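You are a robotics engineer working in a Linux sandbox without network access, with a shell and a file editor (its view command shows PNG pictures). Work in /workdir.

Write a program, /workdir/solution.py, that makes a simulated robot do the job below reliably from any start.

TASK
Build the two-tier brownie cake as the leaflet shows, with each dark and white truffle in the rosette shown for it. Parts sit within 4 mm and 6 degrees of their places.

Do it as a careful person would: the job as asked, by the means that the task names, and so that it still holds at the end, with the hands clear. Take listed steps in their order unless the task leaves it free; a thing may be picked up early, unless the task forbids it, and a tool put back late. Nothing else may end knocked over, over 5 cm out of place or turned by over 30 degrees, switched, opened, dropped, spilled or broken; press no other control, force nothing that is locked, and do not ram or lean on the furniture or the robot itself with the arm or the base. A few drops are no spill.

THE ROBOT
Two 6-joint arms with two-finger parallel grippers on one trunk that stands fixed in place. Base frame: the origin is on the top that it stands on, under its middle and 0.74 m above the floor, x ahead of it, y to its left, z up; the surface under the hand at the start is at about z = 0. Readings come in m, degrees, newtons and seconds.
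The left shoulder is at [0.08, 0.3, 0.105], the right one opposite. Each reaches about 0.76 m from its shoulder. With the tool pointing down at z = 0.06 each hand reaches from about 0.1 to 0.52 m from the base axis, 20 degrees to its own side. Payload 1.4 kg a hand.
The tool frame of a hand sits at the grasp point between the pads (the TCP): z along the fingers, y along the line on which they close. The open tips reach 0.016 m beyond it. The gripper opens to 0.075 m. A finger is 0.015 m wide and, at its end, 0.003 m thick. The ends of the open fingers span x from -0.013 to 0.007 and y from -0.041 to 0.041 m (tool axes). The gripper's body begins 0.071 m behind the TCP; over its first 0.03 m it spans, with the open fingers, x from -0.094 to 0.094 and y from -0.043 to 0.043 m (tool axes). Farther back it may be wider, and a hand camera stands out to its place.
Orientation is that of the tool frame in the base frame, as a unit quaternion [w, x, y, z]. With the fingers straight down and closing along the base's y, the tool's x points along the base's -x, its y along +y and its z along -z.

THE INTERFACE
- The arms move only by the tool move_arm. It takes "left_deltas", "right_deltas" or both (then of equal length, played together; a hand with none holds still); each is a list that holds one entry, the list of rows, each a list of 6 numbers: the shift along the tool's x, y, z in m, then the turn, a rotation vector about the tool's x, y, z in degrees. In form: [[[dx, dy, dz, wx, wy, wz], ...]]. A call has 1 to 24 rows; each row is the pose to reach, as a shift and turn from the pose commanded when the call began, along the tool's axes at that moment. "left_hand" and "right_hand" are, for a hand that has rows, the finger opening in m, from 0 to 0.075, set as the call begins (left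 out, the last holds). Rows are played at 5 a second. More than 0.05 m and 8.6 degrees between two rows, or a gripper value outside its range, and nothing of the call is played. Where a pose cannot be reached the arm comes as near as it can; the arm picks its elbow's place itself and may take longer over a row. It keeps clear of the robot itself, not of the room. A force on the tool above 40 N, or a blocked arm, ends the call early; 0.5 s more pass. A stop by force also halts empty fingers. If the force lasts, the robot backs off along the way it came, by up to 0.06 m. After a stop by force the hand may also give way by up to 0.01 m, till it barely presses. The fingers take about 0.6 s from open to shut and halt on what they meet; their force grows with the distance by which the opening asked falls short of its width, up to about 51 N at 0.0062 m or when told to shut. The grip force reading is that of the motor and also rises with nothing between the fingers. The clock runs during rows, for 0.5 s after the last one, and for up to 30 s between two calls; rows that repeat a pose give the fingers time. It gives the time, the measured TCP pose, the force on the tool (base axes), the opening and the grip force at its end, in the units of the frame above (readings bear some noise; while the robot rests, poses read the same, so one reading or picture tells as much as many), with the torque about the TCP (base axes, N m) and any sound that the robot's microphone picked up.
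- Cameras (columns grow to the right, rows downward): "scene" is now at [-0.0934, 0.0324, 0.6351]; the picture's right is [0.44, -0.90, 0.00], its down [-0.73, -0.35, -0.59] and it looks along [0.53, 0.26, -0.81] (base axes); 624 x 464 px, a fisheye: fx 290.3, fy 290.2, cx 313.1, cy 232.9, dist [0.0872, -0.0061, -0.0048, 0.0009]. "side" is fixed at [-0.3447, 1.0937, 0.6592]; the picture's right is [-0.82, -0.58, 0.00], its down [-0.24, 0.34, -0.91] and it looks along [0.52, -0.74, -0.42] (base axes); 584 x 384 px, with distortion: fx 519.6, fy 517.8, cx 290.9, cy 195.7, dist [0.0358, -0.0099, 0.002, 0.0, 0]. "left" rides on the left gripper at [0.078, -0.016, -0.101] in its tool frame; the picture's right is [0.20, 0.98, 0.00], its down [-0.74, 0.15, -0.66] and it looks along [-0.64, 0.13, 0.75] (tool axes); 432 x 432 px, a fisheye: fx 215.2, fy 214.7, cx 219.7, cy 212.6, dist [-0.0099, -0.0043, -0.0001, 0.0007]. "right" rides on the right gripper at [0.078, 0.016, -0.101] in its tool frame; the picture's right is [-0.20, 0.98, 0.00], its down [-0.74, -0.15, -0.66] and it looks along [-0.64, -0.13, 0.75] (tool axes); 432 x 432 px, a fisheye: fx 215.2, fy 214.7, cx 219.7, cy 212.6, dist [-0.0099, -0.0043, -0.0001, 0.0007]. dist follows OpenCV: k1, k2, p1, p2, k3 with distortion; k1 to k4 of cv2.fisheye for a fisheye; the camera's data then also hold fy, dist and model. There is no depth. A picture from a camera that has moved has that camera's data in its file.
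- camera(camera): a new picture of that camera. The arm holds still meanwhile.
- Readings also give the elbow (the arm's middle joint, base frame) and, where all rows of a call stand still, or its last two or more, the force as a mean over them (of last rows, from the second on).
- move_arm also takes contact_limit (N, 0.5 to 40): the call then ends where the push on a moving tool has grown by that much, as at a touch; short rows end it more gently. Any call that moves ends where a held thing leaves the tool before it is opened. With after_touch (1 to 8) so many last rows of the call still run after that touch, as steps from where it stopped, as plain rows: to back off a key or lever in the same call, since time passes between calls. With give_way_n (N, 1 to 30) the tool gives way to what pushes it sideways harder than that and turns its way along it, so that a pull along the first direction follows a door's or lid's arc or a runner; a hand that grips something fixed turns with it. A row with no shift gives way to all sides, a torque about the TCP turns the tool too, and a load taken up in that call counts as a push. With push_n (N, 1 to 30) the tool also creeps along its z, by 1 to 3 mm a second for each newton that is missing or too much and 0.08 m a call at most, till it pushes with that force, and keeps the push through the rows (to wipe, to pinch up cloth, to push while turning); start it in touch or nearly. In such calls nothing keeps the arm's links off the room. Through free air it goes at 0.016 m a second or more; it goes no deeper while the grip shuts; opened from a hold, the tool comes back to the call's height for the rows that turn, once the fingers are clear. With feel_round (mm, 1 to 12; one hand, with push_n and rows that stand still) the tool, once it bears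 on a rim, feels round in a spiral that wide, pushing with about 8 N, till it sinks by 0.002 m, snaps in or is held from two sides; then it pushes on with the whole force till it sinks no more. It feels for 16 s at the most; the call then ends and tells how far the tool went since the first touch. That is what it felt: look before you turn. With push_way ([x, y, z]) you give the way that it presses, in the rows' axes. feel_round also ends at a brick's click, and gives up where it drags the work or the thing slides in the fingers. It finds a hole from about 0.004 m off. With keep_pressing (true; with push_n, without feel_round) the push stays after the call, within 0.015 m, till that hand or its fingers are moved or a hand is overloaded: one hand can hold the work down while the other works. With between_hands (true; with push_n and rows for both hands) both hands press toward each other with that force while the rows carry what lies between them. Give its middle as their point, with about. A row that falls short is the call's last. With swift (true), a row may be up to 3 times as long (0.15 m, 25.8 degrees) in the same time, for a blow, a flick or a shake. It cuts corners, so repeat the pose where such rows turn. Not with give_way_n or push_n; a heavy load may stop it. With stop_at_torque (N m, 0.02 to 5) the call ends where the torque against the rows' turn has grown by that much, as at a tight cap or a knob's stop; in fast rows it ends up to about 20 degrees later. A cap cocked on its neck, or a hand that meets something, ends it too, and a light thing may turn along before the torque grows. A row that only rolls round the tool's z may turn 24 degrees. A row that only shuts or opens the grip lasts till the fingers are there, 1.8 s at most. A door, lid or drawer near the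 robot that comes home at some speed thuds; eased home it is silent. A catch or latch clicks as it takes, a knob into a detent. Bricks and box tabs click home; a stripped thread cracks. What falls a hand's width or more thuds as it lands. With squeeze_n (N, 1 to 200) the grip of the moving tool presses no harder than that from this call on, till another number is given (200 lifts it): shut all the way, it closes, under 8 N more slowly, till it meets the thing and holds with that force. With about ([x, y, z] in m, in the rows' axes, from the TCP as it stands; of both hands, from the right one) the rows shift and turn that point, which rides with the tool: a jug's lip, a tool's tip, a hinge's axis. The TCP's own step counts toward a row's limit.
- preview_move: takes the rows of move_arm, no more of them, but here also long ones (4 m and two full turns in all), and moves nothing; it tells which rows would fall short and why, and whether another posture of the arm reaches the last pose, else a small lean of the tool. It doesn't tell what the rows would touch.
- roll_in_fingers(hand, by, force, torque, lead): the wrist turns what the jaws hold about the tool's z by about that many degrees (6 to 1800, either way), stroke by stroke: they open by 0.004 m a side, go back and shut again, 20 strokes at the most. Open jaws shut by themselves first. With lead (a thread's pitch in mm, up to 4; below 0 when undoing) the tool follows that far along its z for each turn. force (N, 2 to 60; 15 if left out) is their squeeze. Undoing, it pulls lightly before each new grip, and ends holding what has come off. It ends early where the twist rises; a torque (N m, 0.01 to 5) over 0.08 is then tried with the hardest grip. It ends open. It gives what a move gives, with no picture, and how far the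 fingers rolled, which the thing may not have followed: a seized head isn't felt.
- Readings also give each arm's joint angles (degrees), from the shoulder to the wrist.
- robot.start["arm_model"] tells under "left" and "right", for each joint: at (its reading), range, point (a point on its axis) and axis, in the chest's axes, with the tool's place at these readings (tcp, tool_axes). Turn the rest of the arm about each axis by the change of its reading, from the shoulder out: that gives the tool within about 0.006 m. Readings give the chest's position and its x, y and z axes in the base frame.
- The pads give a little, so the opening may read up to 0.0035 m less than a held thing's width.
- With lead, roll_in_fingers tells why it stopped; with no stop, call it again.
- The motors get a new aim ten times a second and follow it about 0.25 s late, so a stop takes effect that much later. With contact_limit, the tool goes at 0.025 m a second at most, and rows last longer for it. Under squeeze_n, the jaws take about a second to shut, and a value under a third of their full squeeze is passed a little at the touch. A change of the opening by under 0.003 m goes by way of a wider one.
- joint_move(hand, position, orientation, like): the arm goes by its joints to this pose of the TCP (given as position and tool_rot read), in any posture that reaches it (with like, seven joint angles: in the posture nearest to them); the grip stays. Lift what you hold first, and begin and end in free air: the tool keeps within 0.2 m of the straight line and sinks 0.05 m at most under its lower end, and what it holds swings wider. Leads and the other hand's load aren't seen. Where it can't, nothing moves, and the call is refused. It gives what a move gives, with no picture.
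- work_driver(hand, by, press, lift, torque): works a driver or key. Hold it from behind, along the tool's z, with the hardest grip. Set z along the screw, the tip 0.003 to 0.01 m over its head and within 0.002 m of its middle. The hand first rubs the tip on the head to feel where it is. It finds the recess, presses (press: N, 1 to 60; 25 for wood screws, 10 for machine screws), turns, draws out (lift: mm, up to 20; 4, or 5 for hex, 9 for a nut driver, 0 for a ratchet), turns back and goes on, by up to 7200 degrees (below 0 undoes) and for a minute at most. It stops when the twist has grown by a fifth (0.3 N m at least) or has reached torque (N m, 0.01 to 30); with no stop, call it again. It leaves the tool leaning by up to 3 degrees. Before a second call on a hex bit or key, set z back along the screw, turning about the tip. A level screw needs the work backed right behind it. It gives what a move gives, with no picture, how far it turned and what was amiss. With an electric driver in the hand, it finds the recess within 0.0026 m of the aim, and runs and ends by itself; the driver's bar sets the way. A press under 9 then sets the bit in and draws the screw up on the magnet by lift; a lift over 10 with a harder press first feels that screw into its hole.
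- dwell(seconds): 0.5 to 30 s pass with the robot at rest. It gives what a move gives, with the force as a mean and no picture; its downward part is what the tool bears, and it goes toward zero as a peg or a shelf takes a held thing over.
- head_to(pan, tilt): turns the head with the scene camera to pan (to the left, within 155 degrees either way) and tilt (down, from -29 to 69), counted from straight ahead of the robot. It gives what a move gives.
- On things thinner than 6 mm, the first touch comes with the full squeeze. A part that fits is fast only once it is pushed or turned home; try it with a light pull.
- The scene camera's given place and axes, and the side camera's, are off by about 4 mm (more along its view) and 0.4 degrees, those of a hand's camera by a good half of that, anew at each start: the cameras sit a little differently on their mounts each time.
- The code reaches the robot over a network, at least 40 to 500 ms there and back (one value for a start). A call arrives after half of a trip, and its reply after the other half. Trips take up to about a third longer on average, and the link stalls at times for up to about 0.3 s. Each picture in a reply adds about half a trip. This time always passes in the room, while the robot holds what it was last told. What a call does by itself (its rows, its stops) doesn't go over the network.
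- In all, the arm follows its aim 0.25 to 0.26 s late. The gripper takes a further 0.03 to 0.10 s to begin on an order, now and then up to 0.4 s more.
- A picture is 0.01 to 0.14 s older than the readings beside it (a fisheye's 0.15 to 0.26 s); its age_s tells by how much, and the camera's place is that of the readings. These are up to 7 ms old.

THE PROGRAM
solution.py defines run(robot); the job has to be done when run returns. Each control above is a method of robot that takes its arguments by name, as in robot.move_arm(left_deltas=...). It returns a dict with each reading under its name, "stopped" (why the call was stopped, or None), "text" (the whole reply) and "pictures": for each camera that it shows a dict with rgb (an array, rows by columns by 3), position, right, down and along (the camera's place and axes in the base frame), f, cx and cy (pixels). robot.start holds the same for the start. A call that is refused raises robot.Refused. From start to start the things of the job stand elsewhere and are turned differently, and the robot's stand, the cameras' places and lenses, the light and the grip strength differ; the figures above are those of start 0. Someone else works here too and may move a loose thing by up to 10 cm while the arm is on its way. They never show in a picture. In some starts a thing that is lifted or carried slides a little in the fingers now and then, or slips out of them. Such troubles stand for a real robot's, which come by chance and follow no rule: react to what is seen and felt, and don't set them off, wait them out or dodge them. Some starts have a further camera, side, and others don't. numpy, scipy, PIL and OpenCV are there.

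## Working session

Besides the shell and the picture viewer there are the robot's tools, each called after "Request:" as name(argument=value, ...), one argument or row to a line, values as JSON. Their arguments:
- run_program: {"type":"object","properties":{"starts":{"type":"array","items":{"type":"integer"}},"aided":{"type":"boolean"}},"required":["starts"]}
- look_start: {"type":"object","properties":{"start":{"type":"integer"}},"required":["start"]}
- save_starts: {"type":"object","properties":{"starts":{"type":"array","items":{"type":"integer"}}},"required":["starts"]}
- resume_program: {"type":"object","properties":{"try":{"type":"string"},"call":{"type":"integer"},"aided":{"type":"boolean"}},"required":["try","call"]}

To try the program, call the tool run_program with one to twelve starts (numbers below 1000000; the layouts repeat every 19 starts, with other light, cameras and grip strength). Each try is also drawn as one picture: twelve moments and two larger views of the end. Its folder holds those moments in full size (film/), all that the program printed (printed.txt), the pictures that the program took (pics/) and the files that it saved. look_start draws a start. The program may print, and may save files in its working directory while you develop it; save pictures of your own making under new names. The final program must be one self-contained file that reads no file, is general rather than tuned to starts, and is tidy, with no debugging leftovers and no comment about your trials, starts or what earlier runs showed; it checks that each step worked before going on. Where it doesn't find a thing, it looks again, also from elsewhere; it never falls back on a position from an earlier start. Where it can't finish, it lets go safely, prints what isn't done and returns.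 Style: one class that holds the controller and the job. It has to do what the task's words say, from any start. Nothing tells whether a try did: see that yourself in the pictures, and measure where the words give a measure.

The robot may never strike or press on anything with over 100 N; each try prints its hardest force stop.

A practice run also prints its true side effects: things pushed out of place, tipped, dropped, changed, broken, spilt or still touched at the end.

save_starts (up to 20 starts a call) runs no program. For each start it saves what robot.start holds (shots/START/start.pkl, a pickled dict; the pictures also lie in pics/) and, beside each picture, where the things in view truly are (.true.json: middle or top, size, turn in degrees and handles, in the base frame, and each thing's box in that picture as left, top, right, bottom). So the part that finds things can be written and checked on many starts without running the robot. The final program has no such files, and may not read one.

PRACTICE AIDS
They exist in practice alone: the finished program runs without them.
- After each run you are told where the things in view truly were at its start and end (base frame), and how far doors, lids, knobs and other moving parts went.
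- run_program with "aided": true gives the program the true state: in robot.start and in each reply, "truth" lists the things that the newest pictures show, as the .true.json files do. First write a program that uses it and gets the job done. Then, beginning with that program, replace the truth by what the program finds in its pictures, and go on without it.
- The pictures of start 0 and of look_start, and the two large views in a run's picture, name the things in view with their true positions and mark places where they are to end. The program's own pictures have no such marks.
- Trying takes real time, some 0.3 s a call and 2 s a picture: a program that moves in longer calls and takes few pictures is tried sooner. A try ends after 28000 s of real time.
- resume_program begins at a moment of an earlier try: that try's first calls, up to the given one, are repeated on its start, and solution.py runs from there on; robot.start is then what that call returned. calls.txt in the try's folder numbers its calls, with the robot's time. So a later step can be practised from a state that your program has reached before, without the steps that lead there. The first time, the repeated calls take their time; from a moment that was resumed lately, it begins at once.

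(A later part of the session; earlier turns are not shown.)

```bash
cd /workdir && cat src/c_vision.py src/d_grip.py
```

```text
# ------------------------------------------------------------------ pictures

def camera_pose(picture):
    axes = np.transpose([picture["right"], picture["down"], picture["along"]])
    return pose(picture["position"], Rotation.from_matrix(axes).as_rotvec())


def make_view(picture, T):
    """A picture with its camera's pose and lens, and the pixels that show nothing of use."""
    rgb = np.asarray(picture["rgb"])
    rows, columns = np.indices(rgb.shape[:2])
    rim = (rgb.max(2) < 6) & (np.hypot(columns - picture["cx"], rows - picture["cy"]) > 0.9 * picture["f"])
    blind = cv2.dilate(rim.astype(np.uint8), np.ones((13, 13)))
    blind[:5] = blind[-5:] = blind[:, :5] = blind[:, -5:] = 1
    return Record(rgb=rgb, tone=cv2.GaussianBlur(rgb.astype(np.float32), (0, 0), 0.7), blind=blind, T=T,
                  focus=np.array([picture["f"], picture["fy"]]), centre=np.array([picture["cx"], picture["cy"]]),
                  bend=np.r_[picture["dist"][3::-1], 1], bodies=[])


def project(view, points):
    seen = (points - view.T[:3, 3]) @ view.T[:3, :3]
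    off = np.hypot(seen[..., 0], seen[..., 1]) + 1e-12
    angle = np.arctan2(off, seen[..., 2])
    return view.centre + view.focus * seen[..., :2] * (angle * np.polyval(view.bend, angle ** 2) / off)[..., None]


def sight(view, pixels):
    """The directions in which these pixels look."""
    flat = (pixels - view.centre) / view.focus
    angle = off = np.linalg.norm(flat, axis=-1, keepdims=True) + 1e-12
    for _ in range(8):
        angle = off / np.polyval(view.bend, angle ** 2)
    return np.concatenate([flat * np.sin(angle) / off, np.cos(angle)], -1) @ view.T[:3, :3].T


def sample(image, pixels, outside=0):
    count = pixels.size // 2
    grid = np.resize(pixels.astype(np.float32), (count // 512 + 1, 512, 2))
    how = cv2.INTER_NEAREST if image.dtype == np.uint8 else cv2.INTER_CUBIC if count < 1e5 else cv2.INTER_LINEAR
    values = cv2.remap(image, grid, None, how, borderValue=outside).reshape((-1,) + image.shape[2:])
    return values[:count].reshape(pixels.shape[:-1] + image.shape[2:])


def visible(view, points, bodies, margin=1.5 * MM):
    return (sample(view.blind, project(view, points), 1) == 0) & ~hidden(view.T[:3, 3], points, view.bodies + bodies, margin)


# ------------------------------------------------------------------ outlines and their match with a picture

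SWELL = 0.4     # pixels by which blur may make an outline look larger or smaller


def convex_outline(corners, eye, step):
    """Points along the outline of a convex body as seen from the eye, step radians apart, with outward normals."""
    ahead = unit(corners.mean(0) - eye)
    across = unit(np.cross(ahead, np.eye(3)[np.abs(ahead).argmin()]))
    rays = corners - eye
    flat = rays @ np.c_[across, np.cross(ahead, across)] / (rays @ ahead).clip(1e-3)[:, None]
    order = cv2.convexHull((flat * 1e3).astype(np.float32), returnPoints=False).ravel()
    ring = corners[np.r_[order, order[0]]]
    run = np.r_[0, np.cumsum(np.linalg.norm(np.diff(unit(ring - eye), axis=0), axis=1))]
    count = int(np.clip(run[-1] / step, 12, 140))
    at = (np.arange(count) + 0.5) * run[-1] / count
    points = np.stack([np.interp(at, run, column) for column in ring.T], 1)
    normals = unit(np.cross(np.diff(ring, axis=0)[np.searchsorted(run, at) - 1], points - eye))
    return points, normals * np.sign((normals * (points - corners.mean(0))).sum(1))[:, None]


def piping_outline(line, outward, half_width, half_height, eye):
    """One side of the outline of a level bead of oval section that runs along the line."""
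    normals = unit(np.cross(np.cross(UP, outward), line - eye))
    normals *= np.sign((normals * outward).sum(1))[:, None]
    level, high = (normals * outward).sum(1) * half_width, normals[:, 2] * half_height
    size = np.hypot(level, high)[:, None] + 1e-12
    return line + (outward * (level * half_width)[:, None] + np.outer(high * half_height, UP)) / size, normals


def cake_outline(eye):
    pieces, ways = [], around(24, 7.5)
    for place, side in product(ROSETTES, (1, -1)):
        pieces.append(piping_outline(place + 56.9 * MM * UP + ways * 15.6 * MM, side * ways, 3.8 * MM, 4.4 * MM, eye) + (-1,))
    for place in HOLES:
        pieces.append(piping_outline(place + 53 * MM * UP + around(10) * 7.5 * MM, around(10), 1e-6, 1e-6, eye) + (1,))
    for side in (-1, 1):
        line = SLOT + np.linspace([-12, side * 8.3, 58.3], [12, side * 8.3, 58.3], 6) * MM
        pieces.append(piping_outline(line, np.tile([0.0, side, 0], (6, 1)), 1e-6, 4.5 * MM, eye) + (-1,))
    points, normals = piping_outline(around(96, 2) * 99 * MM + 52 * MM * UP, around(96, 2), MM, MM, eye)
    far = normals[:, 2] > 0.05
    return pieces + [(points[far], normals[far], 1)]


def outline(view, sort, T, bodies, margin):
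    """Where a thing of this kind at T shows its edges: points, pixels, normals in the picture, signs and weights.

    The few points across the end of a long thing get weight enough to count against the many along its sides.
    """
    eye = carry(inverse(T), view.T[None, :3, 3])[0]
    if sort is CAKE:
        pieces = cake_outline(eye)
    else:
        pieces = [convex_outline(corners, eye, 2.2 / view.focus[0]) + (sign,) for corners, sign in sort.outlines]
    points, normals = (np.vstack([piece[k] for piece in pieces]) for k in (0, 1))
    signs = np.concatenate([np.full(len(piece[0]), piece[2]) for piece in pieces])
    showing = ~hidden(eye, points, sort.bodies if sort is HOLDER or sort is PLATE else [], -1.2 * MM)
    points, normals = carry(T, points), normals @ T[:3, :3].T
    pixels = project(view, points)
    along = unit(project(view, points + 1e-4 * np.cross(normals, unit(points - view.T[:3, 3]))) - pixels)
    across = along[:, ::-1] * [-1, 1]
    across *= np.sign(((project(view, points + 1e-4 * normals) - pixels) * across).sum(1))[:, None]
    keep = showing & visible(view, points, bodies, margin)
    weights = (2 + np.exp(6 * (across[keep] @ across[keep].T - 1)).sum(1)) ** -0.7
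    return Record(points=points[keep], pixels=pixels[keep], across=across[keep], signs=signs[keep],
                  weights=weights / max(weights.sum(), 1e-9), share=keep.sum() / showing.sum())


def steepness(change, signs):
    """How strong a change of colour is as an edge of the given sign; tints count more than shades."""
    shade = change.mean(-1)
    tint = ((change - shade[..., None]) ** 2).mean(-1)
    return np.where(signs == 0, np.sqrt(shade ** 2 + 8 * tint), signs * change[..., :2].mean(-1))


def nearest_edges(view, line, reach):
    """For each outline point, how many pixels outward its best edge lies, and how strong that is."""
    steps = np.arange(-reach - 1, reach + 1.01, 0.5)
    probe = line.pixels[:, None] + steps[:, None] * line.across[:, None]
    along = (line.across[:, ::-1] * [-1, 1])[:, None]
    profile = sum(sample(view.tone, probe + k * along) for k in (-1, 0, 1)) / 3
    grain = 2 * np.sqrt(profile.mean((1, 2)).clip(0) + 4)
    slope = steepness(profile[:, 2:] - profile[:, :-2], line.signs[:, None]) / grain[:, None]
    left, middle, right = slope[:, :-2], slope[:, 1:-1], slope[:, 2:]
    merit = np.sqrt(middle.clip(0)) * (middle >= left) * (middle >= right) * np.exp(-0.5 * (steps[2:-2] / reach) ** 2)
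    best = np.arange(len(merit)), merit.argmax(1)
    bend = np.minimum(left[best] - 2 * middle[best] + right[best], -1e-9)
    found = merit[best] > 0
    return (steps[2:-2][best[1]] + 0.25 * (left[best] - right[best]) / bend) * found, middle[best] * found


def rough_match(view, sort, T, bodies, moves, margin):
    """Tries the outline at each of the moves and returns the pose where it lies best; far moves count a little less."""
    line = outline(view, sort, T, bodies, margin)
    if len(line.points) < 6:
        return T
    some = slice(None, None, 1 + len(line.points) // 200)
    probe = project(view, carry(moves, line.points[some]))
    far = np.mean((probe - line.pixels[some]) ** 2, (1, 2))
    soft = cv2.GaussianBlur(np.sqrt(view.tone), (0, 0), 1.6 if len(moves) > 3000 else 0.8)
    slopes = [cv2.Sobel(soft, -1, *way) / 8 * (1 - view.blind[..., None]) for way in ((1, 0), (0, 1))]
    change = sum(sample(slopes[k], probe) * line.across[some, k, None] for k in (0, 1))
    merit = steepness(change, line.signs[some]).clip(-0.25, 0.4) @ line.weights[some]
    return moves[(merit * (1 - 0.25 * far / (far.max() + 1e-9))).argmax()] @ T


def level_moves(view, T, reach):
    """Shifts over the table, up to reach, about a pixel apart."""
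    pixel = np.linalg.norm(T[:3, 3] - view.T[:3, 3]) / view.focus[0]
    ticks = np.linspace(-reach, reach, 2 * int(min(reach / pixel + 1, 16)) + 1)
    return pose(np.array(list(product(ticks, ticks, [0]))))


def camera_swings(view, T):
    """What it looks like when a camera is aimed up to 10 degrees otherwise than it is read."""
    ahead = unit(T[:3, 3] - view.T[:3, 3])
    across = unit(np.cross(ahead, view.T[:3, 1]))
    ticks = np.linspace(-10, 10, 35)
    turns = np.array(list(product(ticks, ticks, np.linspace(-7.5, 7.5, 7)))) @ [across, np.cross(ahead, across), ahead]
    return pose(view.T[:3, 3], turns * DEG) @ pose(-view.T[:3, 3])


def match(view, sort, guess, doubt, bodies, moves=None, pivot=None, margin=1.5 * MM):
    """Fits a thing's pose to its edges in the view, beginning at the best of the moves from the guess.

    doubt holds the standard deviations of the guess in the axes of the pivot, by default at the thing's foot.
    The result has the pose T, what the edges tell about it (info), the share of the outline that was
    in view, and the share of that which found its edge (score).
    """
    pivot = pose(guess[:3, 3]) if pivot is None else pivot
    nudges = pivot @ pose(*np.split(1e-5 * np.eye(6), 2, axis=1)) @ inverse(pivot)
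    prior = np.diag(1 / np.r_[doubt, SWELL] ** 2)
    T = guess if moves is None else rough_match(view, sort, guess, bodies, moves, margin)
    for width in (6, 4, 3, 2.5, 2.5) if sort is CAKE else (3, 3, 2, 2):
        line = outline(view, sort, T, bodies, margin)
        if len(line.points) < 6:
            return Record(T=guess, score=0.0, share=0.0)
        found, strength = nearest_edges(view, line, width)
        strong = ((strength - 0.08) / 0.3).clip(0, 1)
        effect = ((project(view, carry(nudges, line.points)) - line.pixels) * line.across).sum(-1).T / 1e-5
        rows = np.c_[effect, -line.signs if line.signs.all() else line.signs == 0]
        so_far = np.r_[gap(inverse(pivot) @ T @ inverse(guess) @ pivot, np.eye(4)), 0]
        step = np.zeros(7)
        for _ in range(6):
            weight = strong / (1 + ((found - rows @ step) / (width / 4 + 0.1)) ** 2) ** 2 / 0.6 ** 2
            info = rows.T @ (rows * weight[:, None])
            step = np.linalg.solve(info + prior, rows.T @ (weight * found) - prior @ so_far)
        T = pivot @ pose(step[:3], step[3:6]) @ inverse(pivot) @ T
    return Record(T=T, info=info[:6, :6] - np.outer(info[:6, 6], info[6, :6]) / (info[6, 6] + prior[6, 6]), share=line.share,
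                  score=line.weights @ ((np.abs(found - rows @ step) < 0.9) * strong.clip(0, 0.5) * 2))


# ------------------------------------------------------------------ colours, and finding things by them

def table_points(step, xs=(-0.06, 0.7), ys=(-0.75, 0.85)):
    return np.array(list(product(np.arange(*xs, step), np.arange(*ys, step), [0])))


def table_grey(view, bodies):
    """The colour of the table in this view, or None where too little of it shows."""
    points = table_points(0.02, (0.05, 0.56), (-0.5, 0.6))
    colours = sample(view.tone, project(view, points))[visible(view, points, bodies)]
    if len(colours) < 60:
        return None
    order = np.argsort(colours.sum(1))
    return np.median(colours[order[int(0.3 * len(order)):int(0.85 * len(order))]], 0)


def hues(tone, grey):
    colour = tone / grey
    light = colour.mean(-1, keepdims=True)
    return np.concatenate([light, -np.diff(colour) / (light + 0.15)], -1).astype(np.float32)


def likeness(view, colour, points):
    """How much the view has this colour at each of the points, from 0 to 1."""
    low, high = np.transpose(colour)
    hue = sample(view.hue, project(view, points))
    outside = np.maximum(low - hue, hue - high).clip(0) / (0.012 + np.array([0.12, 0.1, 0.1]) * np.abs(low + high) / 2)
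    return np.exp(-0.5 * (outside ** 2).sum(-1))


def colouring(view, sort, T, bodies):
    """How well the parts of the thing that are in view have its colour."""
    points, colour = sort.patches[0]
    points = carry(T, points)
    showing = visible(view, points, bodies)
    return likeness(view, colour, points)[showing].mean() if showing.any() else 0.0


def sighting(view, sort, bodies):
    """The best fit of a thing of this kind that stands on the table and is none of the bodies, or None."""
    size = np.linalg.norm(sort.ring[:, :2], axis=1).max()
    large = sort is LEAFLET or sort is CAKE
    step = 0.012 if sort is LEAFLET else 0.004 if size < 0.03 else 0.006
    places = table_points(step)
    points, colour = sort.patches[0]
    core = places[:, None] + (points[:6] if large else around(4) * size * 0.2 + points[0, 2] * UP)
    places = places[likeness(view, colour, core).mean(1) > 0.4]
    middles = places + points[0, 2] * UP
    behind = middles + unit(middles - view.T[:3, 3]) * (0 if large else 0.02)
    places = places[visible(view, behind, bodies, 2 * MM)]
    if not len(places):
        return None
    trials = upright(places[:, None], sort.yaws).reshape(-1, 4, 4)
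    merit = (np.mean([likeness(view, shade, carry(trials, spots)).mean(1) for spots, shade in sort.patches], 0)
             - 0.7 * likeness(view, colour, carry(trials, sort.ring)).mean(1))
    merit *= likeness(view, GREY, carry(trials, sort.ring)).mean(1) > 0.35
    fits = []
    while merit.max() > (0.72 if size < 0.03 else 0.5) and len(fits) < 8:
        k = merit.argmax()
        doubt = spread([8, 8, 1], [0.3, 0.3, 5]) * (2 if sort is LEAFLET else 1)
        fits.append(match(view, sort, trials[k], doubt, bodies, level_moves(view, trials[k], step)))
        fits[-1].merit = merit[k]
        merit[np.linalg.norm(trials[:, :3, 3] - trials[k, :3, 3], axis=1) < 0.8 * size] = 0
    if DEBUG: print(sort.name, [(fit.T[:2, 3].round(3), round(fit.merit, 2), round(fit.score, 2), round(fit.share, 2)) for fit in fits])  #DEV
    fits = [fit for fit in fits if fit.score > (0.4 if large else 0.5 if sort is WHITE else 0.62) and fit.share > 0.55]
    return max(fits, key=lambda fit: fit.score * fit.merit, default=None)
DEBUG = 0  #DEV


# ------------------------------------------------------------------ grips

APPROACH = 0.025        # a carried thing comes to rest this far above what it goes into
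LETTING_GO = 0.014      # and the fingers open this much wider than it
SEATED = 0.0045         # it is in if it comes to rest no higher than this over its seat
SHADED_TOP = post(12, 78, 110)      # of a held pillar; in the hand's shadow its edge is not to be trusted
AWKWARD = 9.0           # a move that costs more is rather made in two


def easiest(plans):
    return min(filter(None, plans), key=lambda plan: plan.cost, default=None)


def gape(sort):
    return min(sort.width + 0.022, OPEN)


def hover(sort):
    """How far above its grasp the hand is clear of a thing."""
    return max(sort.height - sort.tips + 0.026, 0.045)


def centred(grip, sort):
    """The pose in the tool's frame that a thing takes as the flat fingers close on it."""
    if sort is PLAQUE:
        turn = np.cross(grip[:3, 1], [0, np.sign(grip[1, 1]), 0])
    else:
        turn = np.cross(grip[:3, 2], unit(grip[:3, 2] * [1, 0, 1]))
    grip = pose(turn=turn) @ grip
    grip[1, 3] = 0
    return grip
```

```bash
cd /workdir && cat src/e_motion.py src/f_look.py
```

```text
# ------------------------------------------------------------------ the controller and the job

class Trouble(Exception):
    """A step did not work; the caller looks again and tries anew."""


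class CakeBuilder:
    def __init__(self, robot):
        self.robot = robot
        self.random = np.random.default_rng(0)
        self.arms = [make_arm(name, robot.start) for name in ("left", "right")]
        self.note(robot.start)
        self.scene_errors = np.zeros(6)
        self.things = [Record(kind=sort, T=None, base=None, site=None) for sort in LOOSE]
        self.things += [Record(kind=sort, T=None, base=self.the(on), local=local, site=None) for sort, on, local in STORED]
        self.cake = self.the(CAKE)
        doubts = [ARM_DOUBT, ARM_DOUBT, spread(5, 0.45)] + [LOST] * len(self.things)
        self.doubt = np.diag(np.concatenate(doubts) ** 2)
        slots = np.split(np.arange(len(self.doubt)), np.cumsum([len(part) for part in doubts]))
        self.arms[0].slots, self.arms[1].slots, self.scene_slots = slots[:3]
        for thing, own in zip(self.things, slots[3:]):
            thing.slots, thing.failed = own, []
        self.greys = {}
        self.unchecked = None

    # -------------------------------------------------------------- where the things are

    def the(self, sort):
        return next(thing for thing in self.things if thing.kind is sort)

    def is_held(self, thing):
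        return any(thing is arm.held for arm in self.arms)

    def missing(self):
        return [thing for thing in self.things if thing.T is None and thing.base is None and not self.is_held(thing)]

    def put(self, thing, T, base=None):
        """Notes a thing's new pose, on the table or on a base that it then moves with; None if it is not known."""
        thing.T, thing.base, thing.site = T, base, None
        thing.local = None if base is None else inverse(base.T) @ T
        self.doubt[thing.slots] = self.doubt[:, thing.slots] = 0
        self.doubt[thing.slots, thing.slots] = LOST ** 2
        self.settle()

    def settle(self):
        for thing in self.things:
            if thing.base is not None:
                thing.T = None if thing.base.T is None else thing.base.T @ thing.local

    def bodies(self, *but):
        """All things whose place is known, those in a hand too."""
        poses = [(thing, thing.T) for thing in self.things if thing.T is not None]
        poses += [(arm.held, self.tool(arm) @ arm.grip) for arm in self.arms if arm.held]
        return [placed(body, T) for thing, T in poses if not any(thing is one for one in but) for body in thing.kind.bodies]

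    # -------------------------------------------------------------- readings

    def call(self, control, **arguments):
        try:
            reply = getattr(self.robot, control)(**arguments)
        except self.robot.Refused as refusal:
            raise Trouble(f"{control} was refused: {refusal}") from None
        self.note(reply)
        return reply

    def note(self, reply):
        """Takes the motors' angles from the joint readings, refined by the tool's pose; both are rounded."""
        for arm in self.arms:
            if f"{arm.name}_position" in reply:
                turn = Rotation.from_quat(np.roll(reply[f"{arm.name}_tool_rot"], -1)).as_rotvec()
                arm.reading = pose(reply[f"{arm.name}_position"], turn)
                arm.angles, arm.width = list(reply[f"{arm.name}_joint angles"]), reply[f"{arm.name}_grip_width"]
                angles, grain = np.array(arm.angles)[JOINTS], spread(0.05, 0.035)
                effect, miss = levers(arm, angles) / grain, gap(arm.reading, read_tool(arm, angles)) / grain
                self.locate(arm, angles + np.linalg.solve(effect @ effect.T + np.eye(6) / 0.04 ** 2, effect @ miss))

    def locate(self, arm, motors):
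        """The links follow the motors only once the play between them is taken up."""
        arm.motors = motors
        arm.aim = arm.aim if arm.synced else motors
        arm.q = arm.q.clip(motors - PLAY, motors + PLAY)

    def tool(self, arm):
        return true_tool(arm, arm.q)

    def other(self, arm):
        return self.arms[arm is self.arms[0]]

    # -------------------------------------------------------------- moving

    def sync(self, arm):
        """Rows count from the pose last commanded; a move by joints makes that pose known."""
        aim = arm.motors
        T = read_tool(arm, aim)
        self.call("joint_move", hand=arm.name, position=T[:3, 3].tolist(), like=arm.angles,
                  orientation=np.roll(Rotation.from_matrix(T[:3, :3]).as_quat(), 1).tolist())
        arm.aim, arm.synced = aim, True

    def play(self, arm, aims, opening=None, **options):
        """Sends the motors through these aims, one row each, or more where a step is long."""
        if opening is not None:
            arm.opening = float(np.clip(opening, 0, OPEN))
            options[f"{arm.name}_hand"] = arm.opening
        aims = np.vstack([arm.aim, aims])
        poses = read_tool(arm, aims)
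        steps = gap(poses[1:], poses[:-1])
        counts = 1 + np.maximum(np.linalg.norm(steps[:, :3], axis=1) / 0.046, np.linalg.norm(steps[:, 3:], axis=1) / 0.14)
        aims = np.vstack([np.linspace(a, b, int(n) + 1)[1:] for a, b, n in zip(aims, aims[1:], counts)])
        for first in range(0, len(aims), 24):
            part = aims[first:first + 24]
            rows = gap(inverse(read_tool(arm, arm.aim)) @ read_tool(arm, part), np.eye(4)) / ([1] * 3 + [DEG] * 3)
            for aim in part:
                arm.aim, arm.q = aim, arm.q.clip(aim - 2 * FRICTION - PLAY, aim + 2 * FRICTION + PLAY)
            reply = self.call("move_arm", **{f"{arm.name}_deltas": [rows.tolist()]}, **options)
            short = [key for key in reply if "out of reach" in key]
            if reply["stopped"] or short:
                arm.aim, arm.synced = arm.motors, False
                raise Trouble(f"the {arm.name} arm stopped: {reply['stopped'] or reply[short[0]]}")

    def drive(self, arm, path, rest=3, free=True, **options):
        """Follows the postures, aiming each joint ahead by as much as its friction has lately held it back.

        Only a move that is free of any touch, and comes to rest, tells about the friction.
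        """
        if not arm.synced:
            self.sync(arm)
        last, aims = arm.q, [arm.aim]
        for q in path:
            moving = np.abs(q - last) > 0.05
            arm.way, last = np.where(moving, np.sign(q - last), arm.way), np.where(moving, q, last)
            aims.append(np.where(moving, last + arm.sag + arm.way * (arm.friction + PLAY), aims[-1]))
        self.play(arm, aims[1:] + aims[-1:] * rest, **options)
        if rest and free:
            lag = (arm.aim - arm.motors - arm.sag - arm.way * arm.friction).clip(-0.3, 0.3) * (aims[-1] != aims[0])
            arm.sag = (arm.sag + 0.35 * lag).clip(-0.5, 0.5)
            arm.friction = (arm.friction + 0.2 * lag * arm.way).clip(0.6 * FRICTION, 1.5 * FRICTION)

    def slide(self, arm, goal, step=0.012, **options):
        """Moves the tool straight to the goal."""
        start = self.tool(arm)
        way = gap(goal, start)
        count = int(max(np.linalg.norm(way[:3]) / step, np.linalg.norm(way[3:]) / (4 * DEG))) + 1
        parts = np.linspace(0, 1, count + 1)[1:, None]
        poses = pose(start[:3, 3] + parts * way[:3], parts * way[3:]) @ pose(-start[:3, 3]) @ start
        path, _ = solve(arm, poses, arm.q)
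        if leeway(arm, path).min() < min(-1.5, leeway(arm, arm.q) - 0.5):
            raise Trouble(f"the {arm.name} arm cannot reach there")
        self.drive(arm, path, **options)

    def line_up(self, arm, goal, point, turn_deg, height):
        """Creeps on, that high over the goal, until lowering the shoulder alone takes this point of the tool there.

        A joint that starts jerks, the more so if it has to turn back; so as few of them move as will do.
        """
        grain = spread(0.4, [1.5, 1.5, turn_deg])
        choices = np.array([(a, 1, *b) for a, *b in product((0, 1), repeat=5)])
        for _ in range(6):
            T, effect = self.tool(arm), levers(arm, arm.q, point) / grain
            miss = np.r_[(carry(goal, point[None]) - carry(T, point[None]))[0], gap(goal, T)[3:]] / grain
            steps = miss @ np.linalg.pinv(effect * choices[..., None])
            jerks = np.where(steps * arm.way > 0, 0.06, 0.09 + PLAY / 4) * choices * [1, 0, 1, 1, 1, 1]
            best = (((miss - steps @ effect) ** 2).sum(1) + jerks ** 2 @ (effect ** 2).sum(1)).argmin()
            self.say("  lu", (miss - miss[2] / effect[1, 2] * effect[1]) * grain * ([1e3] * 3 + [57] * 3), "h %.1f" % (-miss[2] * .4), steps[best], level=3)  #DEV
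            if best == 0 or np.linalg.norm(miss - steps[0] @ effect) < 1.5:
                break
            step = steps[best]
            step[1] += height / grain[2] / effect[1, 2]
            step[1] *= abs(step[1]) > 0.25
            self.drive(arm, [arm.q + step])

    def sink(self, arm, point, z):
        """Lowers this point of the tool to the height z by the shoulder alone, which does not stray sideways."""
        drop = z - carry(self.tool(arm), point[None])[0, 2]
        step = np.eye(6)[1] * drop / levers(arm, arm.q, point)[1, 2]
        self.drive(arm, np.linspace(arm.q, arm.q + step, int(abs(drop) / 0.003) + 2)[1:], free=False)

    def set_fingers(self, arm, opening, rows=3, **options):
        """Opens or shuts the fingers with the motors at ease, so that the hand does not spring."""
        if not arm.synced:
            self.sync(arm)
        self.play(arm, [arm.motors + arm.sag] * rows, opening, **options)

    # -------------------------------------------------------------- finding a way

    def room(self, arm, q, opening, load=None, but=(), later=False):
        """The least room round the arm in each of the postures q; later, the other arm will be parked."""
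        balls = arm_balls(arm, q, opening, load)
        room = np.minimum(clearance(balls, self.bodies(arm.held, *but) + [POLE]),
                          (balls[..., 2] - balls[..., 3])[..., 2:].min(-1))
        trunk = np.concatenate([balls[..., :ELBOW, :3], balls[..., :1, :3] * [0, 0, 0.5] + arm.points[0] * [1, 1, 0]], -2)
        palm = balls[..., PALM:PALM + len(PALM_BALLS), None, :]
        folded = np.linalg.norm(palm[..., :3] - trunk[..., None, :, :], axis=-1) - palm[..., 3]
        mate = arm_balls(self.other(arm), PARKED if later else self.other(arm).q, OPEN)
        mate, own = mate[mate[:, 3] > 0.012], balls[..., np.r_[:PALM, PALM:balls.shape[-2]:3], :]
        apart = (cdist(own[..., :3].reshape(-1, 3), mate[:, :3]) - mate[:, 3]).min(1).reshape(own.shape[:-1]) - own[..., 3]
        return np.min([room, 4 * (folded.min((-1, -2)) - 0.056), apart.min(-1) - (0.04 if later else 0.025)], 0)

    def load(self, sort, grip):
        return np.c_[carry(grip, sort.balls[:, :3]), sort.balls[:, 3]]

    def room_now(self, arm, q):
        """The same with the fingers and their load as they are."""
        return self.room(arm, q, arm.width, self.load(arm.held.kind, arm.grip) if arm.held else None)

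    def travel(self, arm, goal, opening=None):
        """Takes the arm to the posture goal along the shortest way found that keeps clear; the fingers widen only there."""
        load = self.load(arm.held.kind, arm.grip) if arm.held else None
        wider = opening is not None and opening > arm.opening
        weights = np.array([1, 1.2, 1, 0.7, 0.6, 0.5])
        floor = 0.1 if self.missing() else 0.05

        def rooms(path):
            """The room to all that is known, and the height over whatever may stand on the table unknown."""
            balls = arm_balls(arm, path, arm.width, load)[:, WRIST:]
            return np.array([self.room_now(arm, path), (balls[..., 2] - balls[..., 3]).min(1) - floor])

        ends = rooms(np.array([arm.q, goal]))
        if ends[0, 1] < 0:
            raise Trouble(f"there is no room for the {arm.name} arm where it is to go")

        def trace(corners, step):
            run = np.r_[0, np.cumsum(np.linalg.norm(np.diff(corners, axis=0) * weights, axis=1) + 1e-6)]
            at = run[-1] * step(run[-1])
            return np.stack([np.interp(at, run, column) for column in corners.T], 1), at

        def is_clear(corners, margin):
            for spacing in (8, 1.5):
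                path, at = trace(corners, lambda length: np.linspace(0, 1, int(length / spacing) + 2))
                needed = np.minimum(ends[:, :1] + at * 0.8 * MM, ends[:, 1:] + (at[-1] - at) * 0.8 * MM).clip(None, margin)
                if (rooms(path) < needed - 1.5 * MM).any():
                    return False
            return True

        raises = np.array([[0, -a, a * k, -a * m, 0, 0] for a in (6, 13, 22, 34) for k, m in ((0, 0), (0.7, 0.3))] + [[0] * 6])
        plain = [np.array([arm.q, arm.q + a, goal + b, goal]) for a, b in product(raises, raises)]
        odd = [np.array([arm.q, arm.q + a, (arm.q + goal) / 2 + c, goal + b, goal]) for a, b, c in zip(
            self.random.choice(raises, 150), self.random.choice(raises, 150),
            self.random.normal([0, -25, 10, -15, 0, 0], [25, 15, 20, 20, 10, 20], (150, 6)))]
        for margin, ways in ((0.025, plain), (0.025, odd), (0.012, plain + odd)):
            ways = [way for way in ways if leeway(arm, way).min() >= min(0, leeway(arm, way[[0, -1]]).min())]
            for way in sorted(ways, key=lambda way: np.linalg.norm(np.diff(way, axis=0) * weights, axis=1).sum()):
                if is_clear(way, margin):
                    path, _ = trace(way, lambda length: (1 - np.cos(np.linspace(0, np.pi, int(length / 3.2) + 3)[1:])) / 2)
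                    self.drive(arm, path, opening=None if wider else opening)
                    if wider:
                        self.play(arm, [arm.aim] * 2, opening)
                    return
        raise Trouble(f"no clear way for the {arm.name} arm")

    def park(self, arm, swing=0):
        """Folds the arm away, raised or swung outward if something tall stands under it."""
        goals = PARKED + [[swing + out, 0, -rise, rise, 0, 0] for out in (0, -25, -50) for rise in (0, 15, 30)]
        goal = goals[self.room_now(arm, goals).clip(None, 0.04).argmax()]
        if np.abs(arm.q - goal).max() > 4:
            self.travel(arm, goal)

    def rise(self, arm, height):
        """Raises the tool straight up or, where that is out of reach, by the shoulder."""
        goal = lifted(self.tool(arm), height)
        if solve(arm, goal, arm.q)[1]:
            self.slide(arm, goal, free=False)
        else:
            self.sink(arm, np.zeros(3), goal[2, 3])

    def go(self, arm, q, opening=None):
        self.park(self.other(arm))
        self.travel(arm, q, opening)

    # -------------------------------------------------------------- looking

    def eye(self, arm, source, errors):
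        """A camera's true pose: a hand camera's from the arm's posture, the scene camera's from its given pose."""
        if arm is None:
            return source @ pose(errors[..., :3], errors[..., 3:])
        return true_tool(arm, source, errors) @ arm.mount @ pose(errors[..., 12:15], errors[..., 15:])

    def look(self, arm=None, masked=True):
        """A view from this arm's hand, or from the head."""
        name = arm.name if arm else "scene"
        picture = self.call("camera", camera=name)["pictures"][name]
        given = camera_pose(picture)
        if arm:
            arm.mount = inverse(arm.reading) @ given if arm.mount is None else arm.mount
            self.doubt[arm.slots[:6], arm.slots[:6]] += 0.02 ** 2
            self.locate(arm, solve(arm, given @ inverse(arm.mount), arm.motors, read_tool, 3)[0])
        view = make_view(picture, given)
        view.arm, view.source = arm, arm.q if arm else given
        self.refresh(view)
        for each in self.arms if masked else []:
            balls = arm_balls(each, each.q, each.width)[:ELBOW + 3 if each is arm else None]
            balls = np.vstack([balls, beads(50, (0, 0, 20), (0, 0, 70)) + np.r_[each.points[0, :2], 0, 0]])
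            distances = np.linalg.norm(balls[:, :3] - view.T[:3, 3], axis=1)
            sizes = view.focus[0] * (balls[:, 3] + (0.006 if each.calibrated else 0.014)) / distances
            for pixel, size in zip(project(view, balls[:, :3]), sizes):
                cv2.circle(view.blind, tuple(pixel.clip(-5000, 5000).astype(int).tolist()), int(size) + 1, 1, -1)
        grey = table_grey(view, self.bodies())
        self.greys[name] = self.greys.get(name, np.full(3, 128)) if grey is None else grey
        view.hue = hues(view.tone, self.greys[name])
        return view

    def refresh(self, view):
        arm = view.arm
        view.T = self.eye(arm, view.source, arm.errors if arm else self.scene_errors)
        if arm:
            view.tool = true_tool(arm, view.source)
            view.bodies = hand_bodies(view.tool, arm.width)

    def learn(self, view, thing, fit):
        """A Kalman step on the errors of arms and cameras and on the things' places, from one view of one thing."""
        arm = view.arm
        errors = arm.errors if arm else self.scene_errors
        own = np.r_[arm.slots if arm else self.scene_slots, thing.slots]
        seen = inverse(view.T) @ fit.T

        def nudged(T, change):
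            return upright(T[:3, 3] + change * [1, 1, 0], change[..., 2] / DEG) @ pose(-T[:3, 3]) @ T

        def misfit(x):
            return gap(self.eye(arm, view.source, errors + x[..., :-3]) @ seen, nudged(thing.T, x[..., -3:]))

        loose = spread(0.3, 0.06) if thing is self.cake else spread(8, 2) if thing.kind is LEAFLET else spread(0.5 if arm else 3, 0.3)
        noise = np.linalg.inv(fit.info + np.eye(6)) * (1 if thing is self.cake else 2) + np.diag(loose ** 2)
        for moved in (False, True):
            doubt = self.doubt.copy()
            doubt[thing.slots, thing.slots] += moved * LOST ** 2
            x = np.zeros(len(doubt))
            for _ in range(3):
                slope = (misfit(x[own] + 1e-5 * np.eye(len(own))) - misfit(x[own])).T / 1e-5
                surprise = slope @ x[own] - misfit(x[own])
                wander = slope[:, :6] * (0.07 if arm else 0)
                expected = slope @ doubt[np.ix_(own, own)] @ slope.T + noise + wander @ wander.T
                gain = doubt[:, own] @ slope.T @ np.linalg.inv(expected)
                x = gain @ surprise
            fit.surprise = surprise @ np.linalg.solve(expected, surprise); fit.moved = moved
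            if fit.surprise < 40:
                self.doubt = doubt - gain @ expected @ gain.T
                self.scene_errors = self.scene_errors + x[self.scene_slots]
                for each in self.arms:
                    each.errors = each.errors + x[each.slots]
                for each in self.things:
                    each.T = None if each.T is None else nudged(each.T, x[each.slots])
                self.settle()
                self.refresh(view)
                fit.T = view.T @ seen
                return True
        return False

    def see(self, view, thing, rough=False):
        """Finds the thing near its known place and learns from it; returns its pose as this view shows it, or None."""
        sort, bodies = thing.kind, self.bodies(thing)
        if thing.base is not None and thing.base.kind in (RACK, HOLDER):
            T = self.see(view, thing.base)
            return None if T is None else T @ thing.local
        near = spread([5, 5, 2], [0.6, 0.6, 3]), lambda: level_moves(view, thing.T, 0.013)
        wide = spread(30, 6), lambda: camera_swings(view, thing.T)
        for doubt, moves in [wide] if rough else [near, wide] if sort is CAKE and view.arm else [near]:
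            fit = match(view, sort, thing.T, doubt, bodies, moves())
            self.last = fit  #DEV
            if fit.score < 0.5 or fit.share < (0.12 if sort is CAKE else 0.3):
                continue
            if thing.base is not None:
                return fit.T
            if colouring(view, sort, fit.T, bodies) > 0.25 and self.learn(view, thing, fit):
                steady = match(view, sort, thing.T, spread([2, 2, 0.6], [0.15, 0.15, 1]), bodies)
                return steady.T if steady.score > 0.5 else fit.T
        return None

    def review(self, view):
        """Follows the things on the table that this view shows, drops those that are gone and looks for the missing."""
        for thing in self.things:
            if thing.T is None or thing.base is not None or (view.arm and thing.kind is LEAFLET):
                continue
            points, bodies = carry(thing.T, thing.kind.patches[0][0]), self.bodies(thing)
            close = not view.arm or np.linalg.norm(thing.T[:3, 3] - view.T[:3, 3]) < 0.35
            if close and visible(view, points, bodies, 4 * MM).mean() > 0.7 and self.see(view, thing) is None:
                if colouring(view, thing.kind, thing.T, bodies) < 0.35 or not (view.arm or thing is self.cake):
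                    self.say("GONE", thing.kind.name, thing.T[:3, 3] * 1e3)  #DEV
                    self.put(thing, None)
        for thing in self.missing():
            fit = sighting(view, thing.kind, self.bodies()) if thing.kind.ring is not None else None
            if fit:
                self.say("found", thing.kind.name, fit.T[:3, 3] * 1e3, "m%.2f s%.2f h%.2f" % (fit.merit, fit.score, fit.share), level=2)  #DEV
                self.put(thing, upright(fit.T[:3, 3] * [1, 1, 0], heading(fit.T[:3, 0])))
                self.learn(view, thing, fit)

    def survey(self):
        """Looks over the table from the head, and from the hands, swinging the arms about while anything is missing."""
        ready = [arm for arm in self.arms if arm.calibrated]
        for swing in (0, -60, -95, -30, 50) if ready else (0, -60):
            for arm in self.arms:
                self.park(arm, swing)
            for arm in [None] + ready:
                self.review(self.look(arm))
                if not self.missing():
                    return

    def require(self, thing):
        if thing.T is None:
            raise Trouble(f"the {thing.kind.name} is not to be seen")

    def face(self, arm, target, turn, pitch, distance):
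        """Brings the hand's camera, clear of everything, to see the target before the fingertips, nearly as wished."""
        wishes = np.array(list(product(range(-90, 91, 15), range(0, 61, 10), (0.06, 0.09, 0.11, 0.13, 0.16, 0.2, 0.25, 0.32))))
        turns, pitches, distances = wishes.T
        poses = pointing(target, heading(target - arm.points[0]) + turns, pitches) @ pose(-np.outer(distances, UP) - [0.035, 0, 0])
        q, good = solve(arm, poses)
        good &= q[:, 2] > BENT
        good[good] = self.room(arm, q[good], OPEN, later=True) > (0.025 if arm.calibrated else 0.045)
        if not good.any():
            raise Trouble(f"the {arm.name} hand finds no place to look from")
        self.go(arm, q[good][(np.abs(wishes[good] - [turn, pitch, distance]) @ [0.5, 1, 400]).argmin()], OPEN)

    def calibrate(self, arm):
        """Learns the arm's errors by viewing the cake from several sides."""
        wishes = [(0, 20, 0.12), (-60, 10, 0.11), (60, 10, 0.11), (45, 40, 0.12), (0, 0, 0.09), (-45, 40, 0.12), (0, 40, 0.2)]
        seen = 0
        for wish in wishes + wishes[:3]:
            self.face(arm, self.cake.T[:3, 3] + CAKE_TOP * UP, *wish)
            if self.see(self.look(arm), self.cake, rough=seen < 3) is None:
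                self.say("cake not seen %.2f %.2f" % (self.last.score, self.last.share))  #DEV
                self.survey()
                self.require(self.cake)
            else:
                seen += 1
            if seen == len(wishes):
                break
        arm.calibrated = seen >= 3
```

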